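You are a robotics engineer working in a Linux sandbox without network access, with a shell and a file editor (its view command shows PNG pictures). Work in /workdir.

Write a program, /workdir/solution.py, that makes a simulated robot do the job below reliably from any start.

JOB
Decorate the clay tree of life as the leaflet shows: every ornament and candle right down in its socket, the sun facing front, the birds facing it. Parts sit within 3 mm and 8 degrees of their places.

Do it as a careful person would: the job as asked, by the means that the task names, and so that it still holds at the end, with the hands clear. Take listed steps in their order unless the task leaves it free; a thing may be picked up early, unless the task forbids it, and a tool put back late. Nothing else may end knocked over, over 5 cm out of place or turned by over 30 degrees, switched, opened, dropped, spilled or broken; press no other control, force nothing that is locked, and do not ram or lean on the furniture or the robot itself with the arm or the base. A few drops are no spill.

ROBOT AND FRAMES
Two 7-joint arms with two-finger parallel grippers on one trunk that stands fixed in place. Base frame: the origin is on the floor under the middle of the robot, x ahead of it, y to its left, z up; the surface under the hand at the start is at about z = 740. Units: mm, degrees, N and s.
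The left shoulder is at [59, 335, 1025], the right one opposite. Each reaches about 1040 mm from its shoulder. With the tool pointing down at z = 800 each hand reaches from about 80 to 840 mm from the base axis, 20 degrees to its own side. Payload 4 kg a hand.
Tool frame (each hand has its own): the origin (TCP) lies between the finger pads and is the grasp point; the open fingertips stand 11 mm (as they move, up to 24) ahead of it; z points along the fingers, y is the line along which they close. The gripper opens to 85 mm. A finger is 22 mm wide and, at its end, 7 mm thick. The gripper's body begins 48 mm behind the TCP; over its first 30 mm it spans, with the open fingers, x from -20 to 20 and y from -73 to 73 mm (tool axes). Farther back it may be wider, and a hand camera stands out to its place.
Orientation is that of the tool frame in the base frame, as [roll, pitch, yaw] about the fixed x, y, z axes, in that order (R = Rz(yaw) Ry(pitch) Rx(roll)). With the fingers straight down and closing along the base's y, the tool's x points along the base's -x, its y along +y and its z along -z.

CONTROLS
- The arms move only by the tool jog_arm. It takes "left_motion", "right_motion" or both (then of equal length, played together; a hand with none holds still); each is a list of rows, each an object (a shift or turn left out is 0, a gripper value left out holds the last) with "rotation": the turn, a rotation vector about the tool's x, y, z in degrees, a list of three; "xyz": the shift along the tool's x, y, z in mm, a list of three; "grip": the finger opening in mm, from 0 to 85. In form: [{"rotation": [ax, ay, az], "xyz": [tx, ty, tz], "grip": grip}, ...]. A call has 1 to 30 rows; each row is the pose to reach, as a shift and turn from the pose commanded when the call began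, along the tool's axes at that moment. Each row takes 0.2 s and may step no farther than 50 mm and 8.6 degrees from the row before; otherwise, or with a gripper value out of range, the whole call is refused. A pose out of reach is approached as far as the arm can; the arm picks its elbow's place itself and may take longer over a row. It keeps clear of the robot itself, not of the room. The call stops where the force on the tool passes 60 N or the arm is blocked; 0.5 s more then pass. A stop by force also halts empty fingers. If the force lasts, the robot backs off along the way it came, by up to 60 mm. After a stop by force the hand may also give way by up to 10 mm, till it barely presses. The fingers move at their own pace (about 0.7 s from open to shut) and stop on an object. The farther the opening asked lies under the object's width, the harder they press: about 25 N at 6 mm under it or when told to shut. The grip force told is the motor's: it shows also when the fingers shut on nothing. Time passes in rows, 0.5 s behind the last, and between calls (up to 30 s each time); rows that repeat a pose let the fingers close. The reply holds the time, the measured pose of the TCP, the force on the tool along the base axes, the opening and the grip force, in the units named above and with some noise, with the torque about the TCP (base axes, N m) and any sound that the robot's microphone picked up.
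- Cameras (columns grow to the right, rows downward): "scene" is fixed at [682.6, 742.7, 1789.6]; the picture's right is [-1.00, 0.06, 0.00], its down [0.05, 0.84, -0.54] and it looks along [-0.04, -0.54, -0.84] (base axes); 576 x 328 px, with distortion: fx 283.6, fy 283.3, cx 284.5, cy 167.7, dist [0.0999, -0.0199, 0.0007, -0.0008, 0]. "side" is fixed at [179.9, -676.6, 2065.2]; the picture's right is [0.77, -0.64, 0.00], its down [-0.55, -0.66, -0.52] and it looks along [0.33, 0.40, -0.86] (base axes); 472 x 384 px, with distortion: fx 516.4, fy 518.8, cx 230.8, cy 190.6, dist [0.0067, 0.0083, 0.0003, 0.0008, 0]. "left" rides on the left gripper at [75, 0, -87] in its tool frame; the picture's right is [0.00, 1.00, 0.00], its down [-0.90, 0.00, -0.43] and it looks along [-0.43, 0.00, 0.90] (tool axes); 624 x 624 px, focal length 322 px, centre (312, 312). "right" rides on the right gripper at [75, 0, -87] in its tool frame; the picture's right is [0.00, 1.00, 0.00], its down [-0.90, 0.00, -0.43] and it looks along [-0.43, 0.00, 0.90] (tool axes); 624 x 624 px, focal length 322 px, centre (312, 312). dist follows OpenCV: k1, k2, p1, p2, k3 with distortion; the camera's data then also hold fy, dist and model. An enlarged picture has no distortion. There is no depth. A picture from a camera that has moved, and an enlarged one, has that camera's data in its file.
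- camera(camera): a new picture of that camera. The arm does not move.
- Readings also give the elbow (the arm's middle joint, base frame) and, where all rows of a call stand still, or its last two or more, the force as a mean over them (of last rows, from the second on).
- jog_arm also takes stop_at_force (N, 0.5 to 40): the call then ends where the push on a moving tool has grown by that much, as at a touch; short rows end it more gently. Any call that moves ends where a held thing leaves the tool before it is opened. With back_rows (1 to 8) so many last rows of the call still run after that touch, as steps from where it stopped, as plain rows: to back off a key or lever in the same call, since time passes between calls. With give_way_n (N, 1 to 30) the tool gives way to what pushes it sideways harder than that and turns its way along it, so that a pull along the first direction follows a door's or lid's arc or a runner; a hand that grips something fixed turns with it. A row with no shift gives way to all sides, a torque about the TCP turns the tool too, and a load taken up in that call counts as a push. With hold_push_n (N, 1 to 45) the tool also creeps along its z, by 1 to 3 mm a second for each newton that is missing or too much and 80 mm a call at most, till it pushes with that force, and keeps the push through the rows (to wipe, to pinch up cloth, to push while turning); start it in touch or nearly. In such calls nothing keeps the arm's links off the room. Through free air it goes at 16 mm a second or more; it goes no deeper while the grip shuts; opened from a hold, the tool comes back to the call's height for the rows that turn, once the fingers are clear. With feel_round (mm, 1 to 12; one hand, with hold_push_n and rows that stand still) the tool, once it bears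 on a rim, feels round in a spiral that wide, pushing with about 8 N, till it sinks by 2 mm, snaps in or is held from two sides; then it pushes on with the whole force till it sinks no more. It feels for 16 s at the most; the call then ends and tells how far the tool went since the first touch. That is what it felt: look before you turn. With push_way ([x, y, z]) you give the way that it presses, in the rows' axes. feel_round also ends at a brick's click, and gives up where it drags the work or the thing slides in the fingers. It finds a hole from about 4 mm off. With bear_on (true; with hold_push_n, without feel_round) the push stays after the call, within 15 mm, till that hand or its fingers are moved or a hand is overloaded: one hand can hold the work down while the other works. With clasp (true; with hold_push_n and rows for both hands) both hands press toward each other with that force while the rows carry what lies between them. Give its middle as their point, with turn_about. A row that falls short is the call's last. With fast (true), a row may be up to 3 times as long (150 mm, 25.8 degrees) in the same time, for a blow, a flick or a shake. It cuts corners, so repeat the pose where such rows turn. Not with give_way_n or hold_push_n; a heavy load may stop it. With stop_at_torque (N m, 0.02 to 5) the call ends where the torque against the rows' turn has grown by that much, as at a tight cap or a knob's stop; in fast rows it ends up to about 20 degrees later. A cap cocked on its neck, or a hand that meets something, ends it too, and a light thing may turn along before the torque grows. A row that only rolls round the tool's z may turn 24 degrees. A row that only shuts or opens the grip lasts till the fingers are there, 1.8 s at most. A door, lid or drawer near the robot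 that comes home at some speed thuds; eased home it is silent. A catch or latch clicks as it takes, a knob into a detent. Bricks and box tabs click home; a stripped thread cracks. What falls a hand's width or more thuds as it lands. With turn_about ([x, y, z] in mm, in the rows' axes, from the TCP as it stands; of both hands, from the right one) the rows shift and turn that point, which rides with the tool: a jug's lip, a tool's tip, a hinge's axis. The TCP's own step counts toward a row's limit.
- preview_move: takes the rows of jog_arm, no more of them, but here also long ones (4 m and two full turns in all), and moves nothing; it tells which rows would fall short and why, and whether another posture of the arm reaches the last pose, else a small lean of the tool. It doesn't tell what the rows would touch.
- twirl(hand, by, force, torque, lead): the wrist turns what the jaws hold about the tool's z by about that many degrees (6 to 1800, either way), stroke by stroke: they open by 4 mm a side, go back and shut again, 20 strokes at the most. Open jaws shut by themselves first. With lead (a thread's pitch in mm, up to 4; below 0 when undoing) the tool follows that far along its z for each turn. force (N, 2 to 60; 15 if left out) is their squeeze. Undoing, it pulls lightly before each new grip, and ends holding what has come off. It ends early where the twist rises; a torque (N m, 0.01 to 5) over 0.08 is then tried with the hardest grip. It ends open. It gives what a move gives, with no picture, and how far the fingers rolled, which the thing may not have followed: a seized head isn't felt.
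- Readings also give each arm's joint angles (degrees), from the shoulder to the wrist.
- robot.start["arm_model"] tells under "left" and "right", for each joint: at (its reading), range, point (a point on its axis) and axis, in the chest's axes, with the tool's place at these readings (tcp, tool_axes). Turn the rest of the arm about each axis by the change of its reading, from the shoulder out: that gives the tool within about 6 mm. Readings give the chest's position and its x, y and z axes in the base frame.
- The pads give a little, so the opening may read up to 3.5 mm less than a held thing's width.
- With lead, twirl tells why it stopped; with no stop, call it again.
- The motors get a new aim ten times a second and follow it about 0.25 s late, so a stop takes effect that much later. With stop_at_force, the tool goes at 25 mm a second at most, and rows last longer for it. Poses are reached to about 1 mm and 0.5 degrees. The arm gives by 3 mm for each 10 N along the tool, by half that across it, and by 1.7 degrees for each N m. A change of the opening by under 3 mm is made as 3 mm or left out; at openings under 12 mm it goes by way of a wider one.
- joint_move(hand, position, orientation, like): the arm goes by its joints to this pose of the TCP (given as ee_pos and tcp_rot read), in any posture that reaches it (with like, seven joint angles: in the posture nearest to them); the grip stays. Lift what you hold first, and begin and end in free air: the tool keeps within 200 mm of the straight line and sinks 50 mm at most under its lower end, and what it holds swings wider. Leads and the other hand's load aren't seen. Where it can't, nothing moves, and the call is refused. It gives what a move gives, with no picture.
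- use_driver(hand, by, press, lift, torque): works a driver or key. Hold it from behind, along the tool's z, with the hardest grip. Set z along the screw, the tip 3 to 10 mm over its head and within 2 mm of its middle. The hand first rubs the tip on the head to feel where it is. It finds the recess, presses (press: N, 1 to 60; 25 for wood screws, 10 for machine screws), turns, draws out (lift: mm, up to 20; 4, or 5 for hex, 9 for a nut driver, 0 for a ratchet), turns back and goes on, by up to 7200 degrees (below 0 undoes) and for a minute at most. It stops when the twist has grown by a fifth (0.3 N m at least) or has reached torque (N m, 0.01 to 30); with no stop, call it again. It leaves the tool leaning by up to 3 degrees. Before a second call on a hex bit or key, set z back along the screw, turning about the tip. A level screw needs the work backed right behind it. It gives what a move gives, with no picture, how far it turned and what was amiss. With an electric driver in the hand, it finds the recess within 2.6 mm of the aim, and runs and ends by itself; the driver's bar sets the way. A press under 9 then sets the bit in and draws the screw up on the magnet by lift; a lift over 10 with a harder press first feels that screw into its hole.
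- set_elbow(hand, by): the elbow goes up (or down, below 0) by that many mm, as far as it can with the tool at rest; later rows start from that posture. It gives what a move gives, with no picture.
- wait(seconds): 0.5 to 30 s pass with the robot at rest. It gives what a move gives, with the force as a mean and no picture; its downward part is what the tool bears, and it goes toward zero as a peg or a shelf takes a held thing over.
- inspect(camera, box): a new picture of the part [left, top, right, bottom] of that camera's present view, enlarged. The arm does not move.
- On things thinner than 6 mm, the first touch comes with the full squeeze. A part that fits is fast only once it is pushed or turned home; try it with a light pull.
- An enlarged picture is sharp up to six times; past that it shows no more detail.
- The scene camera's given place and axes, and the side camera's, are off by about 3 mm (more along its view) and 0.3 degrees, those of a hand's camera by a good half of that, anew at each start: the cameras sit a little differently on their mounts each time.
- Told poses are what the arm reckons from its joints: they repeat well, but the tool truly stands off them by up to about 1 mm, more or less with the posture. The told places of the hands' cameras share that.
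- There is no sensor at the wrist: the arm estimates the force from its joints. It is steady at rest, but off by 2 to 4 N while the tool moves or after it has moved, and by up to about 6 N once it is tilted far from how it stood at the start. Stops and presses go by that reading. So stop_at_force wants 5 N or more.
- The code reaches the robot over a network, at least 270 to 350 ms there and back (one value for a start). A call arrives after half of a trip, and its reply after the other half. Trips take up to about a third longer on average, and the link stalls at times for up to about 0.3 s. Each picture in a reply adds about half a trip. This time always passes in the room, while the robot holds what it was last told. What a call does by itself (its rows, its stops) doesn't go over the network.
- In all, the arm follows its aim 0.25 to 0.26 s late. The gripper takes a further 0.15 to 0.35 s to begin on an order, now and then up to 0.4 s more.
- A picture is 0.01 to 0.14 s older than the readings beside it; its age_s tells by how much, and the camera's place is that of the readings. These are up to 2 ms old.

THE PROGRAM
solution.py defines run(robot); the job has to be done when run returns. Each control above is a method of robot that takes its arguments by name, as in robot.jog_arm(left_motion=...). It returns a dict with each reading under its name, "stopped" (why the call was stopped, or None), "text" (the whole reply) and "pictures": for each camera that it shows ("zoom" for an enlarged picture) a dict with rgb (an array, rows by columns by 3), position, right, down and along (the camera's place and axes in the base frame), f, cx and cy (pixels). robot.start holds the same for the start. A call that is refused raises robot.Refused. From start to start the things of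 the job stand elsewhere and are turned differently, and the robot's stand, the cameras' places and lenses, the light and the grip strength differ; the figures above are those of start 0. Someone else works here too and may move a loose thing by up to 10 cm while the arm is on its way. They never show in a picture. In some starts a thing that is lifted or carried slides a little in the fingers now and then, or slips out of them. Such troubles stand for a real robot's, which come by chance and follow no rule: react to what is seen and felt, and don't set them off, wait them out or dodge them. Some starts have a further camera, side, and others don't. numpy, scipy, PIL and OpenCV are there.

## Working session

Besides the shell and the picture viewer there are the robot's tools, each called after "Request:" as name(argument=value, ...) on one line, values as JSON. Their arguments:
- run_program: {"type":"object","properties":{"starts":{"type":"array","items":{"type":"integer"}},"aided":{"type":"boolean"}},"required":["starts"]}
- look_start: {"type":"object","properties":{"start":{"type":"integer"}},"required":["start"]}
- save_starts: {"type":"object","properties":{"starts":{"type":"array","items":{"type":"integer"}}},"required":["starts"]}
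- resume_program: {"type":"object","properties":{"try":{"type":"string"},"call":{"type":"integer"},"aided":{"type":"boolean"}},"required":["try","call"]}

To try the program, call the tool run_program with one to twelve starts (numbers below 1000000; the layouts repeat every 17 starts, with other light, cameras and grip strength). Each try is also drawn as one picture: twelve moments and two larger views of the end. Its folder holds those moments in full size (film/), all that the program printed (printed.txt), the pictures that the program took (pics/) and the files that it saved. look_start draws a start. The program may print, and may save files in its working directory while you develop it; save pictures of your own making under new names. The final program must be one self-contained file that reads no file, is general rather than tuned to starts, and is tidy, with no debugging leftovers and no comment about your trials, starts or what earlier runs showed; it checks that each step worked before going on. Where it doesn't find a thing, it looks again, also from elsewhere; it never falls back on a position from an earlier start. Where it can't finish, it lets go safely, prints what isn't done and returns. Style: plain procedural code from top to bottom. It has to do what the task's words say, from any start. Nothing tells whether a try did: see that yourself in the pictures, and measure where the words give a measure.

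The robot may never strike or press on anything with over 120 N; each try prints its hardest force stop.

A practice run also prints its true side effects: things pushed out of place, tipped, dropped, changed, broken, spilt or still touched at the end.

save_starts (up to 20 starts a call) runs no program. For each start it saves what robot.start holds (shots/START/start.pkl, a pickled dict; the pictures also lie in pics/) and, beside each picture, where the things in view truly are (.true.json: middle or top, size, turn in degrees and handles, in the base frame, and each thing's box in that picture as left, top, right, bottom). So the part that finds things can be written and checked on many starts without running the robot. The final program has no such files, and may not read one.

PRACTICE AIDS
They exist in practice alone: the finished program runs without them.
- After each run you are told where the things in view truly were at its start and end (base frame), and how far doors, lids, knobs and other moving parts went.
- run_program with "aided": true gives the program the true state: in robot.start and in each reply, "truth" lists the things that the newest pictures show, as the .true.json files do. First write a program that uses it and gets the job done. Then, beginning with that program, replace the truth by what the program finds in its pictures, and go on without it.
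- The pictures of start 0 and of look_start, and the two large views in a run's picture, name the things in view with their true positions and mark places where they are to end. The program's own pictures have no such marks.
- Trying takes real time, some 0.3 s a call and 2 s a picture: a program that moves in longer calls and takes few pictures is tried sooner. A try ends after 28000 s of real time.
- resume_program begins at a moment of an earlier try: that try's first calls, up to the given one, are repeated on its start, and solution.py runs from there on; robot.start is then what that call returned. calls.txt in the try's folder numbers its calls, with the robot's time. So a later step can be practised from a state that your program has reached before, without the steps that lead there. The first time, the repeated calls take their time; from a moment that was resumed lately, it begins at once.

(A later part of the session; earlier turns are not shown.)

```bash
cd /workdir && cat dev/p1.py dev/p2.py
```

```text
"""Decorates the clay tree of life, row by row, as its leaflet shows.

Lengths are in mm and angles in degrees. A pose is a 4 x 4 matrix. A part's frame has its
origin at the tip of its peg and z along the peg; the tree's frame has its origin under the
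middle of its foot, x along the rows and y toward its back.
"""
from itertools import product

import cv2
import numpy as np
from scipy import ndimage, optimize
from scipy.spatial.transform import Rotation

TABLE = 740.0
RACK_HEIGHT = 22.0
RACK_SIDE = 180.0
PEG = 16.0


# ---------------------------------------------------------------- poses

def shift(x=0.0, y=0.0, z=0.0):
    pose = np.eye(4)
    pose[:3, 3] = x, y, z
    return pose


def turn(axis, degrees):
    i, j = {"x": (1, 2), "y": (2, 0), "z": (0, 1)}[axis]
    c, s = np.cos(np.radians(degrees)), np.sin(np.radians(degrees))
    pose = np.eye(4)
    pose[i, i], pose[i, j], pose[j, i], pose[j, j] = c, -s, s, c
    return pose


def inverse(pose):
    back = np.eye(4)
    back[:3, :3] = pose[:3, :3].T
    back[:3, 3] = -pose[:3, :3].T @ pose[:3, 3]
    return back


def carry(pose, points):
    return np.asarray(points, float) @ pose[:3, :3].T + pose[:3, 3]


def wrap(degrees, period=360.0):
    return (degrees + period / 2) % period - period / 2


def yaw_of(pose):
    return np.degrees(np.arctan2(pose[1, 0], pose[0, 0]))


def lean_of(pose):
    return np.degrees(np.arccos(np.clip(pose[2, 2], -1, 1)))


# ---------------------------------------------------------------- shapes
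# A shape is a list of convex pieces, each a colour and its corner points.

def lathe(profile, sides=20):
    a = np.arange(sides) * 2 * np.pi / sides
    return np.vstack([np.c_[r * np.cos(a), r * np.sin(a), np.full(sides, z)] for r, z in profile])


def egg(half_axes, sides=16):
    a = np.linspace(0, np.pi, sides // 2 + 3)
    return lathe(zip(np.sin(a), np.cos(a)), sides) * half_axes


def block(low, high):
    return np.array([(x, y, z) for x in (low[0], high[0]) for y in (low[1], high[1]) for z in (low[2], high[2])], float)


def slab(outline, half):
    return np.array([(x, y, z) for x, z in outline for y in (-half, half)], float)


def stalk(colour):
    return [("peg", lathe([(2, 0), (3, 1.2), (3, PEG)])),
            (colour, lathe([(7.5, PEG), (7.5, 18.2), (5, 21.5)])),
            (colour, lathe([(5, 21.5), (5, 24.5)]))]


def flower_shape(colour, heart):
    profile = ((6.1, 23.5), (12.6, 26.5), (16.1, 30.0), (18.8, 34.0), (19.4, 38.0), (18.4, 42.1))
    petal = np.vstack([lathe([(0.36 * r, z)], 14) + (0, 0.64 * r, 0) for r, z in profile])
    return (stalk("green") + [(colour, carry(turn("z", a), petal)) for a in range(0, 360, 60)]
            + [(heart, lathe([(6.1, 39.3), (5.3, 42.4), (3, 44.6), (0, 45.4)]))])


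def apple_shape():
    a = np.radians(np.linspace(-66, 66, 9))
    return stalk("green") + [("red", lathe(zip(14.5 * np.cos(a), 35.4 + 13.5 * np.sin(a)), 24))]


def leaf_shape():
    edge = ((5, 23), (9.3, 27.5), (11.5, 33), (12, 38), (10.9, 43.5), (8, 49.5), (4.3, 55.5), (0.5, 61))
    rim = [(s * x, z) for x, z in edge for s in (-1, 1)]
    face = [(np.sign(x) * max(abs(x) - 1.5, 0), min(z, 59.5)) for x, z in rim]
    return stalk("green") + [("green", np.vstack([slab(rim, 2.0), slab(face, 3.5)]))]


def sun_shape():
    triangle = slab([(21.6 * np.cos(a), 21.6 * np.sin(a)) for a in np.radians([90, 210, 330])], 3.5)
    dome = lathe([(13.6, 3.5), (9, 5.8), (4, 6.3)])
    return (stalk("green") + [("orange", carry(shift(z=43) @ turn("y", a), triangle)) for a in (0, 30, 60, 90)]
            + [("yellow", carry(shift(z=43) @ turn("x", a), dome)) for a in (-90, 90)])


def bird_shape():
    body = shift(-0.2, 0, 33.4) @ turn("y", -15)
    return (stalk("white")
            + [("white", carry(body, egg((18.8, 10.4, 9.9)))),
               ("white", egg((7.4, 7.4, 7.4)) + (13.2, 0, 46.2)),
               ("orange", carry(shift(20, 0, 46.3) @ turn("y", 90), lathe([(2.7, 0), (0.2, 7.4)], 8))),
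               ("blue", slab([(-17.9, 33.4), (-13.1, 38.1), (-22.1, 48.8), (-28.1, 43)], 2.9))]
            + [("blue", egg((8.4, 3.2, 4.6)) + (-3.6, y, 34.5)) for y in (-8.4, 8.4)])


SHAPES = {"yellow flower": flower_shape("yellow", "red"),
          "pink flower": flower_shape("pink", "yellow"),
          "blue flower": flower_shape("blue", "yellow"),
          "apple": apple_shape(), "leaf": leaf_shape(), "sun": sun_shape(), "bird": bird_shape(),
          "candle": [("wax", lathe([(6, 0), (7, 1.2), (7, 60), (5.5, 63), (2.2, 66)]))]}


# The leaflet's steps in their order: the front, the middle and the back row. Each entry is
# the part, the socket's mouth in the tree's frame, and the part's turn there.
STEPS = [[(kind, (side * x, y, z), 180.0 if kind == "bird" and side > 0 else 0.0)
          for kind, x, z in row for side in ((-1, 1) if x else (1,))]
         for y, row in ((-65, (("apple", 32, 70), ("yellow flower", 94, 65), ("leaf", 154, 60))),
                        (-10, (("blue flower", 34, 125), ("pink flower", 100, 115), ("leaf", 166, 100))),
                        (45, (("sun", 0, 185), ("bird", 68, 170), ("candle", 136, 150))))]
SOCKETS = [socket for step in STEPS for socket in step]


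def socket_shape(kind, mouth):
    radius, bore, height = (12.5, 7.2, 22.3) if kind == "candle" else (9.5, 3.2, 18.2)
    return [("white", lathe([(radius, -height), (radius, -0.75), (radius - 0.75, 0)], 24) + mouth),
            ("hole", lathe([(bore, -1.25)]) + mouth)]


def branch(mouth):
    """Points along the middle of the branch that ends under this socket."""
    x, y, z = mouth
    root = (0, 45, z - 45 - 0.22 * abs(x)) if y > -30 else (0, 0, 14)
    t = np.linspace(0, 1, 16)[:, None]
    return (1 - t) ** 2 * root + 2 * t * (1 - t) * (x, y, root[2]) + t ** 2 * (x, y, z - 22)


def fingertip(opening):
    """How far the fingertips stand ahead of the TCP; the fingers swing on links."""
    return np.sqrt(57.15 ** 2 - (opening / 2 - 5.6) ** 2) - 32.55


def finger_boxes(opening):
    """One finger with its links in the tool's frame, as boxes: low corner, high corner, rounding."""
    tip, y = fingertip(opening), opening / 2
    knuckle, elbow = np.array([y + 25, tip - 50]), np.array([min(57 + 0.12 * opening, 63), -64 - 0.28 * opening])
    links = [(7.5, point) for point in np.linspace(knuckle, elbow, 6)] + [(3, elbow - (12, 10))]
    links += [(13, point) for point in np.linspace((y + 9, tip - 46), (13, -77), 5)[:3]]
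    return [((-7.5, y + 1, tip - 37), (7.5, y + 6, tip - 1), 1.0),
            ((-10, y + 1, tip - 37), (10, y + 6, tip - 4), 1.0),
            ((-7.5, y + 7, tip - 42), (7.5, y + 14, tip - 6.5), 0.0),
            ((-11, y + 3, tip - 54), (11, y + 23, tip - 45), 3.0)] + [((-x, *point), (x, *point), 7.0) for x, point in links]


def pad_shape(opening):
    tip, a = fingertip(opening), np.radians(np.linspace(0, 90, 5))
    outline = [(s * x, z) for x, z in zip(6 + 5 * np.cos(a), tip - 5 + 5 * np.sin(a)) for s in (-1, 1)]
    pad = slab(outline + [(-11, tip - 37.5), (11, tip - 37.5)], 3.5)
    return [("dark", pad + (0, s * (opening / 2 + 3.5), 0)) for s in (-1, 1)]


# ---------------------------------------------------------------- pictures

# Each colour is a stroke in the plane of log(red / green) and log(blue / green), taken
# against the table's grey: its two ends and its width.
COLOURS = {"red": ((0.95, -0.03), (1.6, -0.25), 0.15), "pink": ((0.45, 0.28), (1.0, 0.55), 0.15),
           "blue": ((-0.2, 0.4), (-0.55, 0.75), 0.17), "green": ((-0.4, -0.4), (-0.8, -0.7), 0.2),
           "yellow": ((0.22, -0.8), (0.28, -2.2), 0.14), "orange": ((0.55, -0.6), (0.8, -1.4), 0.12),
           "clay": ((0.45, -0.28), (0.8, -0.6), 0.1), "wood": ((0.15, -0.25), (0.3, -0.47), 0.06),
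           "wax": ((0.03, -0.16), (0.21, -0.4), 0.035), "pale wax": ((0.04, -0.18), (0.09, -0.25), 0.03),
           "peg": ((0.22, -0.28), (0.38, -0.55), 0.09),
           "grey": ((-0.02, 0.02), (0.02, -0.02), 0.035),
           "white": ((-0.02, 0.02), (0.08, -0.1), 0.07), "print": ((0.22, -0.14), (0.8, -0.55), 0.08)}


def project(pic, points):
    local = carry(inverse(pic["pose"]), points)
    return pic["f"] * local[..., :2] / np.maximum(local[..., 2:], 1.0) + pic["centre"]


def depth(pic, points):
    return (points - pic["pose"][:3, 3]) @ pic["pose"][:3, 2]


def at_height(pic, pixels, z):
    """Where the rays through these pixels meet the level z."""
    flat = (np.asarray(pixels, float) - pic["centre"]) / pic["f"]
    ray = flat @ pic["pose"][:3, :2].T + pic["pose"][:3, 2]
    return pic["pose"][:3, 3] + ray * (z - pic["pose"][2, 3]) / np.minimum(ray[..., 2:], -1e-3)


def sample(image, pixels):
    """The image at these pixels (rows by columns by 2), and 0 outside it."""
    return cv2.remap(image, pixels.astype(np.float32), None, cv2.INTER_LINEAR)


def paint(image, pixels, value):
    hull = cv2.convexHull(np.clip(pixels, -4000, 4000).astype(np.float32))
    cv2.fillConvexPoly(image, np.round(hull * 8).astype(np.int32), value, shift=3)


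def told(shot):
    """The camera's pose as the robot tells it."""
    pose = shift(*shot["position"])
    pose[:3, :3] = Rotation.from_matrix(np.c_[shot["right"], shot["down"], shot["along"]]).as_matrix()
    return pose


def make_picture(shot, hand, tool, opening, offset, grey):
    """A hand camera's picture, with the camera's corrected pose and a mask of the free view."""
    pose = shift(*(tool[:3, :3] @ offset)) @ told(shot)
    pic = {"rgb": np.asarray(shot["rgb"], np.float32), "pose": pose, "f": shot["f"], "hand": hand,
           "centre": np.array([shot["cx"], shot["cy"]]) - 0.5, "tool": tool, "opening": opening,
           "grey": grey, "maps": {}, "blinds": []}
    free = np.ones(pic["rgb"].shape[:2], np.float32)
    for low, high, rounding in finger_boxes(opening):
        for side in (-1, 1):
            box = block(np.subtract(low, rounding + 0.6), np.add(high, rounding + 0.6)) * (1, side, 1)
            paint(free, project(pic, carry(tool, box)), 0)
    free[max(int(pic["centre"][1] + 0.64 * pic["f"]), 0):] = 0
    pic["free"] = free
    return pic


def table_grey(pics):
    """The table's colour in these pictures, as the two log ratios."""
    found = []
    for pic in pics:
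        rgb = pic["rgb"][(pic["free"] > 0) & (pic["rgb"].min(2) > 80)][::7]
        ratios = np.log((rgb[:, [0, 2]] + 4) / (rgb[:, [1]] + 4))
        found.append(ratios[np.abs(ratios - (0.05, -0.07)).max(1) < 0.16])
    return np.median(np.vstack(found), 0)


def likeness(pic, colour):
    """For each pixel, how well it matches the colour, from 0 to 1."""
    maps = pic["maps"]
    if not maps:
        soft = cv2.GaussianBlur(pic["rgb"], (0, 0), 0.7) + 4
        maps["ratios"] = np.log(soft[..., [0, 2]] / soft[..., [1]]) - np.float32(pic["grey"])
        maps["light"] = soft.max(2)
    if colour not in maps:
        if colour == "dark":
            maps[colour] = np.clip((110 - maps["light"]) / 40, 0, 1)
        elif colour == "hole":
            maps[colour] = np.clip((0.8 - maps["light"] / cv2.blur(maps["light"], (161, 161))) / 0.3, 0, 1)
        else:
            a, b, width = (np.float32(v) for v in COLOURS[colour])
            along = np.clip((maps["ratios"] - a) @ (b - a) / ((b - a) @ (b - a)), 0, 1)
            off = ((maps["ratios"] - a - along[..., None] * (b - a)) ** 2).sum(2) / width ** 2
            floor = 60 if colour in ("white", "wax", "pale wax", "wood", "print") else 20
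            maps[colour] = np.clip((maps["light"] - floor) / 25, 0, 1) / (1 + (off / 2) ** 2)
    return maps[colour]


def in_view(pic, point, border=8):
    u, v = project(pic, point)
    rows, columns = pic["free"].shape
    return (depth(pic, point) > 50 and border < u < columns - border and border < v < rows - border
            and pic["free"][int(v), int(u)] > 0)


def blinded(pic, pieces):
    """The picture without the places where these pieces hide an outline or blend with it."""
    return dict(pic, blinds=pic["blinds"] + [(None, points) for _, points in pieces])


def outline(pic, pieces):
    """Points on the visible outline of placed pieces: place, pixel, outward normal and colour."""
    everything = pieces + pic["blinds"]
    pixels = [project(pic, points) for _, points in everything]
    depths = [depth(pic, points.mean(0)) for _, points in everything]
    labels = np.zeros(pic["free"].shape, np.float32)
    for i in np.argsort(depths)[::-1]:
        if depths[i] > 40:
            paint(labels, pixels[i], float(i + 1))
    names = np.array([""] + [colour or "blind" for colour, _ in everything])
    found = []
    for i, (colour, points) in enumerate(pieces):
        if depths[i] < 40:
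            continue
        ring = cv2.convexHull(pixels[i].astype(np.float32), returnPoints=False)[:, 0]
        ring = np.r_[ring, ring[0]]
        sides = np.diff(pixels[i][ring], axis=0)
        lengths = np.linalg.norm(sides, axis=1) + 1e-9
        ends = np.cumsum(lengths)
        marks = np.arange(0.5, ends[-1], max(2.5, ends[-1] / 80, pic["f"] / depths[i]))
        k = np.searchsorted(ends, marks)
        back = ((ends[k] - marks) / lengths[k])[:, None]
        place = points[ring[k + 1]] * (1 - back) + points[ring[k]] * back
        found.append(np.c_[place, np.c_[sides[k, 1], -sides[k, 0]] / lengths[k, None], np.full(len(k), i + 1)])
    found = np.vstack(found + [np.zeros((0, 6))])
    place, normal, own = found[:, :3], found[:, 3:5], found[:, 5].astype(int)
    pixel = project(pic, place)
    size = np.array(labels.shape[::-1]) - 1
    inner, outer = (np.clip(np.round(pixel + d * normal), 0, size).astype(int).T[::-1] for d in (-1.2, 2.5))
    keep = ((pixel > 4) & (pixel < size - 4)).all(1) & (labels[tuple(inner)] == own)
    beyond = labels[tuple(outer)].astype(int)
    keep &= (names[beyond] != names[own]) & (names[beyond] != "blind")
    between = np.abs(carry(inverse(pic["tool"]), place)[:, 1]) < pic["opening"] / 2 - 1
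    keep &= between | (names[own] == "dark") | ((pic["free"][tuple(inner)] > 0) & (pic["free"][tuple(outer)] > 0))
    return place[keep], pixel[keep], normal[keep], names[own][keep]


def find_edges(pic, pieces, reach):
    """Looks across the outline, up to reach, for the picture's edges.

    Gives for each point its place, the direction across, the gap to the edge, the edge's
    quality from 0 to 1 and the size of a pixel there.
    """
    place, pixel, normal, colours = outline(pic, pieces)
    if not len(place):
        return np.zeros((0, 9))
    grain = depth(pic, place) / pic["f"]
    span = max(reach / np.median(grain), 2.0)
    step = max(span / 12, 0.5)
    side = max(2, int(round(2 / step)))
    ticks = np.arange(-int(span / step) - side, int(span / step) + side + 1) * step
    line = pixel[:, None] + normal[:, None] * ticks[:, None]
    rgb = np.sqrt(sample(pic["rgb"], line))
    like = np.zeros(line.shape[:2], np.float32)
    for colour in set(colours):
        like[colours == colour] = sample(likeness(pic, colour), line[colours == colour])
    slope = np.linalg.norm(ndimage.gaussian_filter1d(rgb, max(0.7 / step, 0.7), axis=1, order=1), axis=2)[:, side:-side]
< truncated lines 340-393 >
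    score = np.zeros(len(grid))
    for points, colour, weight in marks:
        x, y, z = np.asarray(points, float).T
        places = np.float32(np.stack([grid[:, :1] + c * x - s * y, grid[:, 1:2] + s * x + c * y, TABLE + z + 0 * c], -1))
        hits, views = np.zeros((2,) + places.shape[:2])
        for pic in pics:
            blur = 0.3 * steps[0] * pic["f"] / max(pic["pose"][2, 3] - TABLE, 100)
            both = cv2.GaussianBlur(np.dstack([likeness(pic, colour) * pic["free"], pic["free"]]), (0, 0), blur)
            seen = sample(both, project(pic, places))
            hits += seen[..., 0]
            views += seen[..., 1]
        score += weight * (hits / (views + 0.3)).mean(1)
    return grid[score.argmax()], score.max()


def upright(x, y, yaw, z=TABLE):
    return shift(x, y, z) @ turn("z", yaw)


def plan_view(pics, colour, z):
    """The colour's likeness at the level z over the work area, in cells of 3 mm, and the cells' places."""
    x, y = np.meshgrid(np.arange(240, 1020, 3.0), np.arange(-720, 760, 3.0))
    places = np.dstack([x, y, np.full_like(x, z)])
    hits, views = np.zeros((2,) + x.shape)
    for pic in pics:
        pixels = project(pic, places)
        hits += sample(likeness(pic, colour) * pic["free"], pixels)
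        views += sample(pic["free"], pixels)
    return hits / (views + 0.1), places


# ---------------------------------------------------------------- finding the things

FOOT = lathe([(1, 0), (1, 8), (0.85, 13), (0.3, 22)], 48) * (110, 80, 1)
RACK_HOLES = [(x, y, RACK_HEIGHT) for x in (-69, 0, 69) for y in (-69, 0, 69)]
RACK = [("wood", block((-RACK_SIDE / 2, -RACK_SIDE / 2, RACK_HEIGHT - 0.5), (RACK_SIDE / 2, RACK_SIDE / 2, RACK_HEIGHT)))]
LEAFLET_SIZE = (426.0, 305.0)
LEAFLET_LEAN = turn("y", 30)


def seat(tree, index):
    """The pose of the part that belongs in this socket."""
    kind, mouth, yaw = SOCKETS[index]
    return tree @ shift(*mouth) @ shift(z=-sink(kind)) @ turn("z", yaw)


def sink(kind):
    """How deep a part goes into its hole."""
    return 18.5 if kind == "candle" else PEG


def showing(kind, sunk):
    """A part's shape without what is hidden when it stands in a hole."""
    if not sunk:
        return SHAPES[kind]
    return [(colour, np.maximum(points, (-99, -99, sink(kind)))) for colour, points in SHAPES[kind] if colour != "peg"]


def tree_shape(filled):
    return [piece for i, (kind, mouth, _) in enumerate(SOCKETS) for piece in socket_shape(kind, mouth)[:1 if i in filled else 2]]


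def worn(tree, filled):
    """The pieces of the parts that sit in the tree."""
    return [piece for i in filled for piece in placed(showing(SOCKETS[i][0], True), seat(tree, i))]


def find_tree(pics, filled):
    """The tree's pose, by its clay and then by its sockets, and the share of their outlines found."""
    clay, places = plan_view(pics, "clay", TABLE + 14)
    middle = places.reshape(-1, 3)[cv2.blur(clay, (45, 45)).argmax()]
    boughs = np.vstack([branch(mouth)[5:13:3] for _, mouth, _ in SOCKETS])
    rim = lathe([(1, 8)], 24)
    marks = [(boughs, "clay", 1.0), (rim * (100, 70, 1), "clay", 0.5), (rim * (120, 90, 1), "clay", -0.5)]
    rough, _ = scan(pics, marks, (*middle[:2], 0), (32, 32, 180), (8, 8, 5))
    fits = []
    for half_turn in (0, 180):
        tree = upright(*scan(pics, marks, rough + (0, 0, half_turn), (12, 12, 6), (3, 3, 1))[0])
        views = [blinded(pic, worn(tree, filled)) for pic in pics]
        fits.append(fit(views, tree_shape(filled), tree, (20, 20, 1, 0.1, 0.1, 8), (7, 5, 3, 2, 1.5)))
    return max(fits, key=lambda result: result[1])


def find_table(pics):
    """The outline of the grey top on which the work stands."""
    grey, places = plan_view(pics, "grey", TABLE)
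    mask = cv2.morphologyEx(np.uint8(grey > 0.5), cv2.MORPH_OPEN, np.ones((7, 7), np.uint8))
    _, labels, stats, _ = cv2.connectedComponentsWithStats(mask)
    large = np.flatnonzero(stats[1:, 4] > 0.2 * stats[1:, 4].max()) + 1
    return cv2.convexHull(np.float32(places[np.isin(labels, large)][:, :2]))


def on_table(table, point):
    """How far the point is inside the table's outline."""
    return cv2.pointPolygonTest(table, (float(point[0]), float(point[1])), True)


def find_racks(pics):
    wood, places = plan_view(pics, "wood", TABLE + RACK_HEIGHT)
    mask = cv2.morphologyEx(np.uint8(wood > 0.45), cv2.MORPH_OPEN, np.ones((5, 5), np.uint8))
    racks = []
    for contour in cv2.findContours(mask, cv2.RETR_EXTERNAL, cv2.CHAIN_APPROX_NONE)[0]:
        (x, y), sides, yaw = cv2.minAreaRect(np.float32(places[contour[:, 0, 1], contour[:, 0, 0], :2]))
        if np.abs(np.subtract(sides, RACK_SIDE)).max() < 35:
            racks.append(fit(pics, RACK, upright(x, y, yaw), (20, 20, 0.1, 0.01, 0.01, 10), (12, 6, 3, 2))[0])
    return racks


def hole_shape(wide):
    return [("hole", lathe([(7.5 if wide else 3.4, 0)]))]


def find_holes(pics, racks, parts):
    """The racks' holes, empty or not, each as its place and whether it is a candle's wide one."""
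    holes = [(carry(part["pose"], (0, 0, sink(part["kind"]))), part["kind"] == "candle")
             for part in parts if part["sunk"] and part["pose"][2, 3] < TABLE + RACK_HEIGHT]
    for place in (carry(rack, hole) for rack in racks for hole in RACK_HOLES):
        near = sorted((pic for pic in pics if in_view(pic, place)), key=lambda pic: np.linalg.norm(pic["pose"][:3, 3] - place))[:2]
        for wide in (True, False):
            if all(np.linalg.norm(place - other) > 20 for other, _ in holes):
                pose, support = fit(near, hole_shape(wide), shift(*place), (3, 3, 0.01, 0.01, 0.01, 0.01), (4, 3, 2))
                holes += [(pose[:3, 3], wide)] if support > 0.6 else []
    return holes


def find_leaflet(pics):
    """The leaflet's pose, by the six drawings on it."""
    drawings = ((-2, 36, 10), (-137, 58, 32), (135, 167, 11), (134, 24, 10), (-2, 165, 10), (-137, 164, 10))
    ink = [(0, y + a, z + b * (half - 7)) for y, z, half in drawings for a in (-24, 0, 24) for b in (-1, 1)]
    paper = [(0, y + a, z - half - 7) for y, z, half in drawings for a in (-35, 0, 35)] + [(0, y, 104) for y in (-170, -137, -104)]
    marks = [(carry(LEAFLET_LEAN, ink), "print", 1.0), (carry(LEAFLET_LEAN, paper), "print", -0.5),
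             (carry(LEAFLET_LEAN, paper), "white", 0.3)]
    guess, _ = scan(pics, marks, (840, 0, 0), (208, 544, 24), (16, 32, 6))
    guess, _ = scan(pics, marks, guess, (20, 32, 6), (5, 8, 1.5))
    guess, score = scan(pics, marks, guess, (6, 9, 2), (2, 3, 0.5))
    return upright(*guess), score


# For each part: the colour that gives it away, the middle of its head, its symmetry
# about the peg, and the ways it can lie, as its lean and its roll about the peg.
LOOKS = {"yellow flower": ("yellow", (0, 0, 36), 60, ((65, 0), (174, 0))),
         "pink flower": ("pink", (0, 0, 36), 60, ((65, 0), (174, 0))),
         "blue flower": ("blue", (0, 0, 36), 60, ((65, 0), (174, 0))),
         "apple": ("red", (0, 0, 35.4), 0, ((73, 0), (178, 0))),
         "leaf": ("green", (0, 0, 38), 180, ((96, 90),)),
         "sun": ("orange", (0, 0, 43), 180, ((94, 90),)),
         "bird": ("blue", (-3, 0, 35), 360, ((84, 90), (84, 270))),
         "candle": ("pale wax", (0, 0, 50), 0, ((90, 0),))}


def corners(kind):
    return np.vstack([points for _, points in SHAPES[kind]])


def lowered(kind, pose, level):
    """The pose shifted so that the part's head is over the origin and it touches this level."""
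    x, y, _ = carry(pose, LOOKS[kind][1])
    return shift(-x, -y, level - carry(pose, corners(kind))[:, 2].min()) @ pose


def resting(kind, lean, roll, level):
    return lowered(kind, turn("y", lean) @ turn("z", roll), level)


def stances(kind):
    """The ways a part may be met: its pose over the origin, the yaws to try, and what bears it."""
    _, _, symmetry, lying = LOOKS[kind]
    yaws = np.arange(0, max(symmetry, 1), 15)
    found = [(resting(kind, 0, 0, TABLE + RACK_HEIGHT - sink(kind)), yaws, "hole")]
    for bearer, level in (("table", TABLE), ("rack", TABLE + RACK_HEIGHT)):
        found += [(resting(kind, 0, 0, level), yaws, bearer)]
        found += [(resting(kind, lean, roll, level), np.arange(0, 360, 20), bearer) for lean, roll in lying]
    return found


def bearers(racks, point):
    """What may bear a part whose head is over this point."""
    for rack in racks:
        local = carry(inverse(rack), point)[:2]
        if np.linalg.norm(np.array(RACK_HOLES)[:, :2] - local, axis=1).min() < 9:
            return ("hole", "rack")
        if np.abs(local).max() < RACK_SIDE / 2 + 5:
            return ("rack",) if np.abs(local).max() < RACK_SIDE / 2 - 5 else ("rack", "table")
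    return ("table",)


def match(pic, kind, pose, sunk, slack, patches):
    """How well the part's colours match the picture within slack of this pose: score and best pose."""
    colour, head = LOOKS[kind][:2]
    middle = carry(pose, head)
    scale, at = depth(pic, middle) / pic["f"], project(pic, middle)
    pieces = placed(showing(kind, sunk), pose)
    shades = sorted({c for c, _ in pieces})
    labels = np.zeros((97, 97), np.uint8)
    for shade, points in sorted(pieces, key=lambda piece: -depth(pic, piece[1].mean(0))):
        paint(labels, (project(pic, points) - at) * scale + 48, shades.index(shade) + 1)
    key = (round(at[0]), round(at[1]), round(scale, 2))
    if key not in patches:
        ticks = np.arange(-48 - slack, 49 + slack) / scale
        window = np.dstack(np.meshgrid(at[0] + ticks, at[1] + ticks))
        free = sample(pic["free"], window)
        patches[key] = {c: sample(likeness(pic, c), window) * free + 0.4 * (1 - free) for c, _ in SHAPES[kind]}
    halo = np.float32(cv2.dilate(labels, np.ones((11, 11), np.uint8)) > 0) * (labels == 0)
    total, area = 0.0, 1e-6
    for i, shade in enumerate(shades):
        weight = {"white": 0.3, "peg": 0.5}.get(shade, 1.0)
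        stencil = np.float32(labels == i + 1) * weight
        area += stencil.sum()
        total = total + cv2.matchTemplate(patches[key][shade], stencil - 0.7 * halo * (shade in colour), cv2.TM_CCORR)
    row, column = np.unravel_index(total.argmax(), total.shape)
    moved = at_height(pic, at + (np.array([column, row]) - slack) / scale, middle[2]) - middle
    return total.max() / area, shift(*moved) @ pose


def blobs(pic, kind, table):
    """The pixels at which patches of the part's colour lie, the largest first."""
    mask = np.uint8(likeness(pic, LOOKS[kind][0]) * pic["free"] > 0.5)
    mask = cv2.morphologyEx(mask, cv2.MORPH_OPEN, np.ones((3, 3), np.uint8))
    _, _, stats, middles = cv2.connectedComponentsWithStats(mask)
    found = []
    for box, pixel in zip(stats[1:], middles[1:]):
        place = at_height(pic, pixel, TABLE + 30)
        area = box[4] * (depth(pic, place) / pic["f"]) ** 2
        if on_table(table, place) > -25 and (40 if kind in ("bird", "candle") else 110) < area < 3500:
            found.append((area, pixel))
    return [pixel for _, pixel in sorted(found, key=lambda blob: -blob[0])]


def settle(pics, kind, pose, sunk, close=False):
    """Fits a part to the pictures that show it, and rates the result; a close picture tells its height, too."""
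    head = LOOKS[kind][1]
    pics = sorted((pic for pic in pics if in_view(pic, carry(pose, head))), key=lambda pic: depth(pic, carry(pose, head)))[:4]
    if lean_of(pose) < 12:
        height, turns = 0.2, (0.5, 0.5, 15 if LOOKS[kind][2] else 0.01)
    else:
        height, turns = 2 if len(pics) > 1 else 0.5, (0.7, 3, 15)
    loose, reaches = (10, 10, 1.5 if close else height, *turns), (5, 3, 2, 1.5) + (1, 0.8) * close
    along = turn("z", np.degrees(np.arctan2(pose[1, 2], pose[0, 2])))[:3, :3]
    pose, support = fit(pics, showing(kind, sunk), pose, loose, reaches, axes=along, pivot=head)
    scores = sorted(match(pic, kind, pose, sunk, 1, {})[0] for pic in pics)[-2:]
    return {"kind": kind, "pose": pose, "sunk": sunk, "support": support, "score": (np.mean(scores or [0]) + support) / 2}


def identify(pics, pic, kind, pixel, racks):
    """The best reading of the patch at this pixel as such a part, or None."""
    readings, patches, head = [], {}, LOOKS[kind][1]
    for pose, yaws, bearer in stances(kind):
        x, y, _ = at_height(pic, pixel, carry(pose, head)[2])
        score, pose = max((match(pic, kind, upright(x, y, yaw, 0) @ pose, bearer == "hole", 14, patches) for yaw in yaws),
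                          key=lambda reading: reading[0])
        if bearer in bearers(racks, carry(pose, head)):
            readings.append((score, pose, bearer == "hole"))
    least = max([0.35] + [score - 0.15 for score, _, _ in readings])
    parts = [settle(pics, kind, pose, sunk) for score, pose, sunk in readings if score >= least]
    return max(parts, key=lambda part: part["score"] + 0.06 * part["sunk"] + 0.03 * (lean_of(part["pose"]) < 12), default=None)


def head_of(part):
    return carry(part["pose"], LOOKS[part["kind"]][1])


def on_leaflet(pic, pixel, leaflet):
    sheet = carry(leaflet @ LEAFLET_LEAN, block((0, -LEAFLET_SIZE[0] / 2, 18), (0, LEAFLET_SIZE[0] / 2, LEAFLET_SIZE[1])))
    return cv2.pointPolygonTest(cv2.convexHull(np.float32(project(pic, sheet))), tuple(map(float, pixel)), False) > 0


def find_parts(world, pics, kinds):
    """The loose parts of these kinds that the pictures show, the surest first."""
    tree, table, racks, leaflet = (world[name] for name in ("tree", "table", "racks", "leaflet"))
    found = []
    sockets = [(carry(tree, np.add(mouth, (0, 0, up))), 22) for _, mouth, _ in SOCKETS for up in (-10, 22)]
    for kind in kinds:
        for pic in pics:
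            for pixel in blobs(pic, kind, table):
                taken = sockets + [(head_of(part), 24 if part["kind"] in (kind, "bird") else 12)
                                   for part in found if part["score"] > 0.7]
                if any(np.linalg.norm(project(pic, point) - pixel) * depth(pic, point) / pic["f"] < radius
                       for point, radius in taken) or (leaflet is not None and on_leaflet(pic, pixel, leaflet)):
                    continue
                found += filter(None, [identify(pics, pic, kind, pixel, racks)])
    parts = []
    for part in sorted(found, key=lambda part: -part["score"]):
        if (part["score"] > 0.5 and on_table(table, head_of(part)) > 3
                and all(np.linalg.norm(head_of(part) - head_of(other)) > 20 for other in parts)):
            parts.append(part)
    return parts


def camera_offset(pics):
    """How far the camera truly sits from its told place, in the tool's frame, by the fingers in its pictures."""
    shifts = []
    for pic in pics:
        pose, support = fit([pic], pad_shape(pic["opening"]), pic["tool"], (5, 5, 5, 0.01, 0.01, 0.01), (5, 3, 2, 1, 0.6))
        if support > 0.3:
            shifts.append(-(inverse(pic["tool"]) @ pose)[:3, 3])
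    return np.median(shifts, 0) if shifts else np.zeros(3)
```

```bash
cd /workdir && sed -n 160,222p dev/p2.py; echo ------; cat dev/p3.py
```

```text
    like = np.zeros(line.shape[:2], np.float32)
    for colour in set(colours):
        like[colours == colour] = sample(likeness(pic, colour), line[colours == colour])
    slope = np.linalg.norm(ndimage.gaussian_filter1d(rgb, max(0.7 / step, 0.7), axis=1, order=1), axis=2)[:, side:-side]
    contrast = np.linalg.norm(rgb[:, 2 * side:] - rgb[:, :-2 * side], axis=2)
    inside, outside = like[:, :-2 * side], like[:, 2 * side:]
    plain = np.isin(colours, ("white", "wax", "peg"))[:, None]
    quality = np.minimum(contrast / 1.2, 1) * inside * (1 - np.where(plain, 0.4, 0.8) * outside)
    ticks = ticks[side:-side]
    best = (quality * np.sqrt(slope) * np.exp(-0.5 * (ticks / span) ** 2)).argmax(1)
    near = np.abs(ticks - ticks[best, None]) <= max(1.5, step)
    weight = slope ** 2 * near + 1e-12
    gap = (weight @ ticks) / weight.sum(1) * grain
    axes, flat = pic["pose"][:3, :3], (pixel - pic["centre"]) / pic["f"]
    across = normal @ axes[:, :2].T - (normal * flat).sum(1)[:, None] * axes[:, 2]
    return np.c_[place, across, gap, quality[np.arange(len(best)), best], grain]


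def placed(shape, pose):
    return [(colour, carry(pose, points)) for colour, points in shape]


def fit(pics, shape, pose, loose, reaches, axes=np.eye(3), pivot=None):
    """Moves a shape onto the edges in the pictures; gives its pose and the share of its outline found.

    loose tells how far it is free to shift along and to turn about the axes, at the pivot.
    """
    if pivot is None:
        pivot = np.mean([points.mean(0) for _, points in shape], 0)
    stiff, total, support = 1 / np.square(loose, dtype=float), np.zeros(6), 0.0
    for reach in reaches:
        edges = np.vstack([find_edges(pic, placed(shape, pose), reach) for pic in pics] + [np.zeros((0, 9))])
        if len(edges) < 8:
            return pose, 0.0
        middle = carry(pose, pivot)
        across, gap, quality, grain = edges[:, 3:6], edges[:, 6], edges[:, 7], edges[:, 8]
        slopes = np.c_[across @ axes, np.radians(np.cross(edges[:, :3] - middle, across)) @ axes]
        noise = np.hypot(0.15, 0.5 * grain)
        trust = quality / noise ** 2 * min(1.0, 60 / len(edges))
        change = np.zeros(6)
        for scale in (reach, reach / 2, reach / 3, reach / 4):
            weight = trust / (1 + ((gap - slopes @ change) / np.maximum(scale, 2 * noise)) ** 2) ** 2
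            change = np.linalg.solve(slopes.T * weight @ slopes + np.diag(stiff), slopes.T @ (weight * gap) - stiff * total)
        total += change
        spin = np.eye(4)
        spin[:3, :3] = Rotation.from_rotvec(axes @ change[3:], degrees=True).as_matrix()
        pose = shift(*(middle + axes @ change[:3])) @ spin @ shift(*-middle) @ pose
        support = np.mean((np.abs(gap - slopes @ change) < 0.45 + grain) & (quality > 0.2))
    return pose, support


def scan(pics, marks, around, spans, steps):
    """The upright pose on a grid of x, y and yaw at which marks best meet their colours, and its score.

    marks is a list of points, colour and weight.
    """
    grid = np.stack(np.meshgrid(*(c + np.arange(-s, s + d / 2, d) for c, s, d in zip(around, spans, steps))), -1).reshape(-1, 3)
    c, s = np.cos(np.radians(grid[:, 2:])), np.sin(np.radians(grid[:, 2:]))
    score = np.zeros(len(grid))
    for points, colour, weight in marks:
        x, y, z = np.asarray(points, float).T
        places = np.float32(np.stack([grid[:, :1] + c * x - s * y, grid[:, 1:2] + s * x + c * y, TABLE + z + 0 * c], -1))
        hits, views = np.zeros((2,) + places.shape[:2])
------
# ---------------------------------------------------------------- room for the hand
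# A hand's station is the x, y and z of its TCP, the heading of its fingers (which counts
# whole turns), their tilt from the vertical toward that heading, and their roll.

SIDES = {"left": 1, "right": -1}
FINGERS_DOWN = np.diag([-1.0, 1.0, -1.0, 1.0])
WRIST, UPPER_ARM, FOREARM = 309.0, 420.5, 314.5
STRETCH = 727.0
ALOFT = 1100.0
HAND_BOXES = [((-20, -42, -95), (20, 42, -50), 3.0), ((-20, -20, -160), (20, 20, -110), 21.0),
              ((-18, -18, -330), (18, 18, -180), 35.0), ((35, -16, -125), (103, 16, -80), 4.0),
              ((35, -48, -190), (86, 48, -130), 4.0), ((-56, -22, -128), (-30, 22, -80), 4.0)]


def pose_of(station):
    return shift(*station[:3]) @ turn("z", station[3]) @ turn("y", -station[4]) @ turn("x", station[5]) @ FINGERS_DOWN


def station_of(pose, near):
    level = pose @ FINGERS_DOWN
    tilt, roll = np.degrees([np.arcsin(np.clip(level[2, 0], -1, 1)), np.arctan2(level[2, 1], level[2, 2])])
    return np.array([*pose[:3, 3], near + wrap(yaw_of(level) - near), tilt, roll])


def wrist_of(world, hand, pose):
    """The way from the shoulder to the wrist, and its bearing."""
    way = pose[:3, 3] - WRIST * pose[:3, 2] - world["shoulder"][hand]
    return way, np.degrees(np.arctan2(way[1], way[0]))


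def raised(station, by):
    return station + (0, 0, by, 0, 0, 0)


def backed(station, by):
    return np.r_[station[:3] - by * pose_of(station)[:3, 2], station[3:]]


def spare_reach(world, hand, station):
    """How far the arm is from the nearest of its limits; 3 mm count as a degree."""
    pose = pose_of(station)
    way, bearing = wrist_of(world, hand, pose)
    length = np.linalg.norm(way)
    slope = np.arcsin(way[2] / length) - np.arccos(np.clip((FOREARM ** 2 + length ** 2 - UPPER_ARM ** 2) / (2 * FOREARM * length), -1, 1))
    forearm = np.r_[np.cos(slope) * way[:2] / np.linalg.norm(way[:2]), np.sin(slope)]
    bend = np.degrees(np.arccos(np.clip(forearm @ pose[:3, 2], -1, 1)))
    twist = SIDES[hand] * (station[3] - bearing)
    return min(STRETCH - length, np.linalg.norm(way[:2]) - 270, 3 * min(114 - bend, bend - 18), 1.2 * min(twist + 20, 375 - twist))


def within_reach(world, hand, station):
    """The station, drawn toward the shoulder as far as the arm's length requires."""
    way, _ = wrist_of(world, hand, pose_of(station))
    over = np.linalg.norm(way[:2]) - np.sqrt(max(STRETCH ** 2 - way[2] ** 2, 0))
    return station - np.r_[max(over, 0) * way[:2] / np.linalg.norm(way[:2]), 0, 0, 0, 0]


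def cloud(shape, radius=1.0):
    """Points that fill a shape, each with a radius."""
    points = np.vstack([(t * piece[:, None] + (1 - t) * piece[::3]).reshape(-1, 3)
                        for _, piece in shape for t in (1, 0.75, 0.5, 0.25)])
    points = points[np.argsort(-np.linalg.norm(points - points.mean(0), axis=1))]
    points = points[np.unique(np.floor(points / 5), axis=0, return_index=True)[1]]
    return np.c_[points, np.full(len(points), radius)]


def grid(xs, ys, zs, radius):
    return np.array([(x, y, z, radius) for x in xs for y in ys for z in zs], float)


def tree_cloud():
    foot = grid(np.arange(-108, 109, 9), np.arange(-81, 82, 9), [0], 8)
    out = np.hypot(foot[:, 0] / 104, foot[:, 1] / 74)
    foot[:, 2] = 16 - 13 * out
    return np.vstack([foot[out < 1], grid([0], [45], np.arange(15, 150, 8), 19)]
                     + [np.c_[branch(mouth), np.full(16, 9.5)] for _, mouth, _ in SOCKETS]
                     + [cloud(socket_shape(kind, mouth)[:1]) for kind, mouth, _ in SOCKETS])


def leaflet_cloud():
    sheet = grid([0], np.linspace(-0.5, 0.5, 36) * LEAFLET_SIZE[0], np.linspace(0, 1, 26) * LEAFLET_SIZE[1], 7)
    return np.c_[carry(LEAFLET_LEAN, sheet[:, :3]), sheet[:, 3]]


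CLOUDS = {kind: cloud(shape) for kind, shape in SHAPES.items()}
CLOUDS.update(tree=tree_cloud(), leaflet=leaflet_cloud(),
              rack=grid(*[np.linspace(3 - RACK_SIDE / 2, RACK_SIDE / 2 - 3, 25)] * 2, [RACK_HEIGHT - 4], 3))


def obstacles(world, without=None):
    """Everything on the table as points with a radius, but for this part."""
    things = ([("tree", world["tree"]), ("leaflet", world["leaflet"])] + [("rack", rack) for rack in world["racks"]]
              + [(part["kind"], part["pose"]) for part in world["parts"] if part is not without]
              + [(SOCKETS[i][0], seat(world["tree"], i)) for i in world["filled"]])
    return np.vstack([np.c_[carry(pose, CLOUDS[name][:, :3]), CLOUDS[name][:, 3]] for name, pose in things if pose is not None]
                     + [np.zeros((0, 4))])


def hand_shape(opening, load=None):
    """The hand and what it holds, as the middles, half sizes and roundings of boxes."""
    boxes = finger_boxes(opening) + HAND_BOXES
    if load:
        girth = np.abs(CLOUDS[load["kind"]][:, :2]).max() + 1
        boxes = boxes + [(point, point, radius) for z, radius in ((3, 4), (10, 4), (18, 8), (38, girth), (56, 9))
                         for point in [carry(load["held"], (0, 0, z))]]
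    low, high, rounding = (np.array(column, float) for column in zip(*boxes))
    return (low + high) / 2, (high - low) / 2, rounding


def clearance(things, shape, station):
    """The least gap between the hand, whose two sides are alike, and the table or a thing on it."""
    middles, halves, rounding = shape
    pose = pose_of(station)
    up = pose[2, :3]
    gap = pose[2, 3] + (middles @ (up[0], -abs(up[1]), up[2]) - halves @ np.abs(up) - rounding).min() - TABLE + 2
    local = (things[:, :3] - pose[:3, 3]) @ pose[:3, :3]
    local[:, 1] = np.abs(local[:, 1])
    near = (np.abs(local[:, 0] - 25) < 115) & (local[:, 1] < 100) & (local[:, 2] < 100)
    if near.any():
        outside = np.maximum(np.abs(local[near, None] - middles) - halves, 0)
        gap = min(gap, (np.sqrt(np.einsum("ijk,ijk->ij", outside, outside)) - rounding - things[near, 3:]).min())
    return min(gap, 30.0)


def between(start, goal, step=30.0, swing=7.0):
    """Evenly spaced stations after the start, up to the goal."""
    change = goal - start
    count = int(np.ceil(max(np.linalg.norm(change[:3]) / step, np.abs(change[3:]).sum() / swing, 1)))
    return [start + change * (i + 1) / count for i in range(count)]


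def routes(world, hand, start, goal, shape, things):
    """Ways through free air from the start to the goal, the lowest first."""
    ends = [(end, clearance(things, shape, end), spare_reach(world, hand, end)) for end in (start, goal)]
    least_reach = min(-8, *(reach - 8 for _, _, reach in ends))

    def free(station, margin):
        wanted = min(margin, *(gap - 2 + margin / 100 * np.linalg.norm(station[:3] - end[:3]) for end, gap, _ in ends))
        return spare_reach(world, hand, station) > least_reach and clearance(things, shape, station) > wanted

    high = max(start[2], goal[2])
    heights = [None] + [h for h in high + np.array([0, 30, 60, 100, 150, 210, 280]) if h < max(1150, high + 1)]
    for margin, height in ((margin, height) for margin in (14, 5) for height in heights):
        for steep, inward in ((0, 0), (0, 110), (1, 0), (1, 110), (1, 220)) if height else ((0, 0),):
            corners = [start, goal]
            if height:
                first, last = (np.r_[end[:2], height, end[3], end[4] * (1 - steep), 0] for end in (start, goal))
                corners = [start, first, (first + last) / 2 - (inward, 0, 0, 0, 0, 0), last, goal]
            path = [s for a, b in zip(corners, corners[1:]) for s in between(a, b, 15, 3.5)]
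            path = [within_reach(world, hand, s) for s in path[:-1]] + [goal]
            if all(free(station, margin) for station in path[::-4] + path):
                yield path


def paced(start, path, step, swing=7.5):
    """The path as rows that start and end gently."""
    path = np.array([start] + path)
    changes = np.diff(path, axis=0)
    lengths = np.maximum(np.linalg.norm(changes[:, :3], axis=1) / step, np.abs(changes[:, 3:]).sum(1) / swing)
    marks = np.r_[0, np.cumsum(lengths + 1e-9)]
    count = int(np.ceil(marks[-1])) + 3
    speeds = np.minimum(np.minimum(np.arange(1, count + 1), np.arange(count, 0, -1)), 4)
    times = np.cumsum(speeds) / speeds.sum() * marks[-1]
    return list(np.array([np.interp(times, marks, column) for column in path.T]).T)


# ---------------------------------------------------------------- choosing a grip

# For each part, the ways that the fingers can take it: the height on the part, their
# headings in its frame, its width there, and what speaks against it.
ALL_ROUND = range(0, 360, 20)
FLOWER_GRIPS = [(38.0, ALL_ROUND, 36.5, 0)]
GRIPS = {"yellow flower": FLOWER_GRIPS, "pink flower": FLOWER_GRIPS, "blue flower": FLOWER_GRIPS,
         "apple": [(35.4, ALL_ROUND, 28.5, 0)],
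         "leaf": [(40.0, (0, 180), 7.0, 0), (40.0, (90, 270), 24.0, 12)],
         "sun": [(43.0, (0, 180), 12.0, 0), (43.0, (90, 270), 44.0, 12)],
         "bird": [(34.0, (0, 180), 20.5, 0), (34.0, (90, 270), 38.0, 20)],
         "candle": [(50.0, ALL_ROUND, 14.0, 0)]}
# The tilt against the peg and its cost: tilted forward, the hand's camera sees peg and hole.
TILTS = ((22, 0), (32, 0.5), (13, 2.5), (45, 3), (58, 6), (3, 8), (70, 10))
# A part that is only laid down elsewhere can be held at any tilt.
ANY_TILTS = [(sign * tilt, 2) for tilt in (10, 30, 50, 70, 85, 100) for sign in (1, -1)]
# How far the fingertips reach past the point where they hold, and its cost.
BITES = ((10, 0), (4.5, 9))
FINGER_ROOM = 14.0
LOOK_BACK = 70.0
HOVER = 6.0
DETOUR = 16.0


def upside_down(pose):
    return lean_of(pose) > 140


def grips(kind, start, goal):
    """Every grip for moving such a part; one that stands on its head is taken by its peg."""
    holds, tilts, bites = GRIPS[kind], TILTS if lean_of(goal) < 12 else ANY_TILTS, BITES
    if upside_down(start):
        holds, tilts, bites = [(5.0, range(0, 360, 30), 6.0, 0)], [(tilt, 0) for tilt in (-145, -130, 130, 145)], BITES[1:]
    return [{"grip": shift(z=height) @ turn("z", heading) @ turn("y", -tilt) @ FINGERS_DOWN @ shift(z=bite - fingertip(width)),
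             "pivot": (0, 0, height), "width": width, "cost": against + tilt_cost + bite_cost}
            for height, headings, width, against in holds for heading in headings
            for tilt, tilt_cost in tilts for bite, bite_cost in bites]


def rate_station(world, hand, station, width, things):
    """The cost of taking or leaving a part here; infinite where the hand has no room or reach.

    A plan keeps more to spare than a hand that already holds the part.
    """
    spare = 0 if world["load"] else 2
    if abs(station[5]) > 28 - spare or abs(station[4]) > 74 - spare:
        return np.inf
    visits = [station, raised(station, 30), backed(station, 25), within_reach(world, hand, backed(station, LOOK_BACK))]
    reach = min(spare_reach(world, hand, visit) for visit in visits[:3])
    if reach < 3 * spare - 6:
        return np.inf
    shape, gap = hand_shape(width + FINGER_ROOM), 30.0
    for visit in visits:
        gap = min(gap, clearance(things, shape, visit))
        if gap < 0.5 + spare:
            return np.inf
    return 0.6 * max(12 - gap, 0) + 0.12 * max(30 - reach, 0) + 0.2 * abs(station[5])


def stations_for(world, hand, pose, width, things, rated):
    """The usable stations for this pose of the tool, each after its cost; rated keeps the answers."""
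    key = (hand, width, np.round(pose * 50).astype(int).tobytes())
    if key not in rated:
        bearing = wrist_of(world, hand, pose)[1]
        both = {round(station[3]): station for twist in (150, 205) for station in [station_of(pose, bearing + SIDES[hand] * twist)]}
        rated[key] = [(cost, station) for station in both.values()
                      for cost in [rate_station(world, hand, station, width, things)] if cost < np.inf]
    return rated[key]


def setbacks(world, station):
    """What speaks against a station from which the hand has already tried in vain."""
    return sum(6 for failed in world["failed"] if np.abs(failed - station).max() < 9)


def ways(world, part, start, goals):
    """The ways to take a part from the start and set it at one of the goals, the best first."""
    things, rated, found = obstacles(world, part), {}, []
    for hand in SIDES:
        for hold in grips(part["kind"], start, goals[0]["pose"]) if goals else ():
            grip, width = hold["grip"], hold["width"]
            for pick_cost, pick in stations_for(world, hand, start @ grip, width, things, rated):
                cost = hold["cost"] + pick_cost + setbacks(world, pick)
                found += [dict(hold, part=part, hand=hand, goal=goal, pick=pick,
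                               cost=cost + place_cost + 0.012 * abs(place[3] - pick[3]))
                          for goal in goals
                          for place_cost, place in stations_for(world, hand, goal["pose"] @ grip, width, things, rated)]
    return sorted(found, key=lambda way: way["cost"])


def socket_goals(world, index):
    """The poses in this socket that come to the same for its part."""
    return [{"pose": seat(world["tree"], index) @ turn("z", yaw), "socket": index}
            for yaw in range(0, 360, LOOKS[SOCKETS[index][0]][2] or 20)]


def rack_goals(world, part):
    """Poses for the part in the racks' nearest free holes."""
    kind, things = part["kind"], obstacles(world, part)
    holes = [place for place, wide in sorted(world["holes"], key=lambda hole: np.linalg.norm(hole[0] - head_of(part)))
             if wide == (kind == "candle") and np.linalg.norm(things[:, :3] - (place + (0, 0, 24)), axis=1).min() > 20]
    return [{"pose": upright(*place[:2], yaw, place[2] - sink(kind)), "hole": shift(*place)}
            for place in holes[:10] for yaw in range(0, 360, 30)]


def table_goals(world, part):
    """Poses for the part on the open table near it: lying, or tilted as it is now."""
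    kind, things, near = part["kind"], obstacles(world, part), head_of(part)[:2]
    spots = [np.array([x, y]) for x in range(420, 800, 40) for y in range(-600, 601, 40) if on_table(world["table"], (x, y)) > 70]
    spots.sort(key=lambda spot: np.linalg.norm(spot - near) / 8 - min(np.linalg.norm(things[:, :2] - spot, axis=1).min(), 110))
    if world["load"] or 50 < lean_of(part["pose"]) < 110:
        poses = [lowered(kind, part["pose"], TABLE)]
    elif upside_down(part["pose"]):
        poses = [resting(kind, 86, roll, TABLE) for roll in range(0, 360, 30)]
    else:
        poses = [resting(kind, lean, roll, TABLE) for lean, roll in LOOKS[kind][3] if lean < 120]
    return [{"pose": upright(*spot, yaw, 0) @ pose} for spot in spots[:9:3] for pose in poses for yaw in range(0, 360, 30)]


def plan(world, index):
    """The best way to bring a part to this socket or, failing that, to a rest from which there is one."""
    kind = SOCKETS[index][0]
    parts = [part for part in world["parts"] if part["kind"] == kind]
    empty = [i for i, socket in enumerate(SOCKETS) if socket[0] == kind and i not in world["filled"]]
    if not parts:
        return None
    apart = [[np.sum((head_of(part) - seat(world["tree"], i)[:3, 3]) ** 2) for i in empty] for part in parts]
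    nearest = [parts[k] for k, i in zip(*optimize.linear_sum_assignment(apart)) if empty[i] == index]
    goals = socket_goals(world, index)
    options = [dict(way, cost=way["cost"] + 8 * all(part is not other for other in nearest))
               for part in parts for way in ways(world, part, part["pose"], goals)[:1]]
    for rests, penalty in ((rack_goals, DETOUR), (table_goals, 1.5 * DETOUR)):
        for part in nearest or parts if all(way["cost"] > penalty + 4 for way in options) else ():
            first_legs = {}
            for way in ways(world, part, part["pose"], rests(world, part)):
                same = (*way["goal"]["pose"][:3, 2:].round().ravel(), round(wrap(yaw_of(way["goal"]["pose"]), LOOKS[kind][2] or 1)))
                first_legs.setdefault(same, way)
            for way in list(first_legs.values())[:40]:
                onward = [second["cost"] for second in ways(world, part, way["goal"]["pose"], goals)[:1]]
                options.append(dict(way, cost=penalty + way["cost"] + min(onward + [60])))
    return min(options, key=lambda way: way["cost"], default=None)


def strokes(world, part):
    """Strokes with which the fingers push a hemmed-in part into the open: cost, hand, first and last station."""
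    things, everything, head, found = obstacles(world, part), obstacles(world), head_of(part), []
    top = carry(part["pose"], corners(part["kind"]))[:, 2].max()
    for angle in range(0, 360, 30):
        along = turn("z", angle)[:3, 0]
        if on_table(world["table"], head + 50 * along) < 50:
            continue
        room = sum(min(np.linalg.norm(things[:, :2] - (head + k * along)[:2], axis=1).min(), 90) for k in (20, 45))
        for hand, heading, tilt, level in product(SIDES, range(0, 360, 45), (0, 25, 45, 62), (TABLE + 12, top - 7)):
            tip = upright(*(head - 46 * along)[:2], angle + heading, level) @ turn("y", -tilt) @ FINGERS_DOWN
            for cost, first in stations_for(world, hand, tip @ shift(z=-fingertip(FINGER_ROOM)), 0, everything, {}):
                last = first + np.r_[56 * along, 0, 0, 0]
                cost += rate_station(world, hand, last, 0, things) + tilt / 3 + 3 * setbacks(world, first) - room
                found += [(cost, hand, first, last)] if cost < np.inf else []
    return sorted(found, key=lambda stroke: stroke[0])
```

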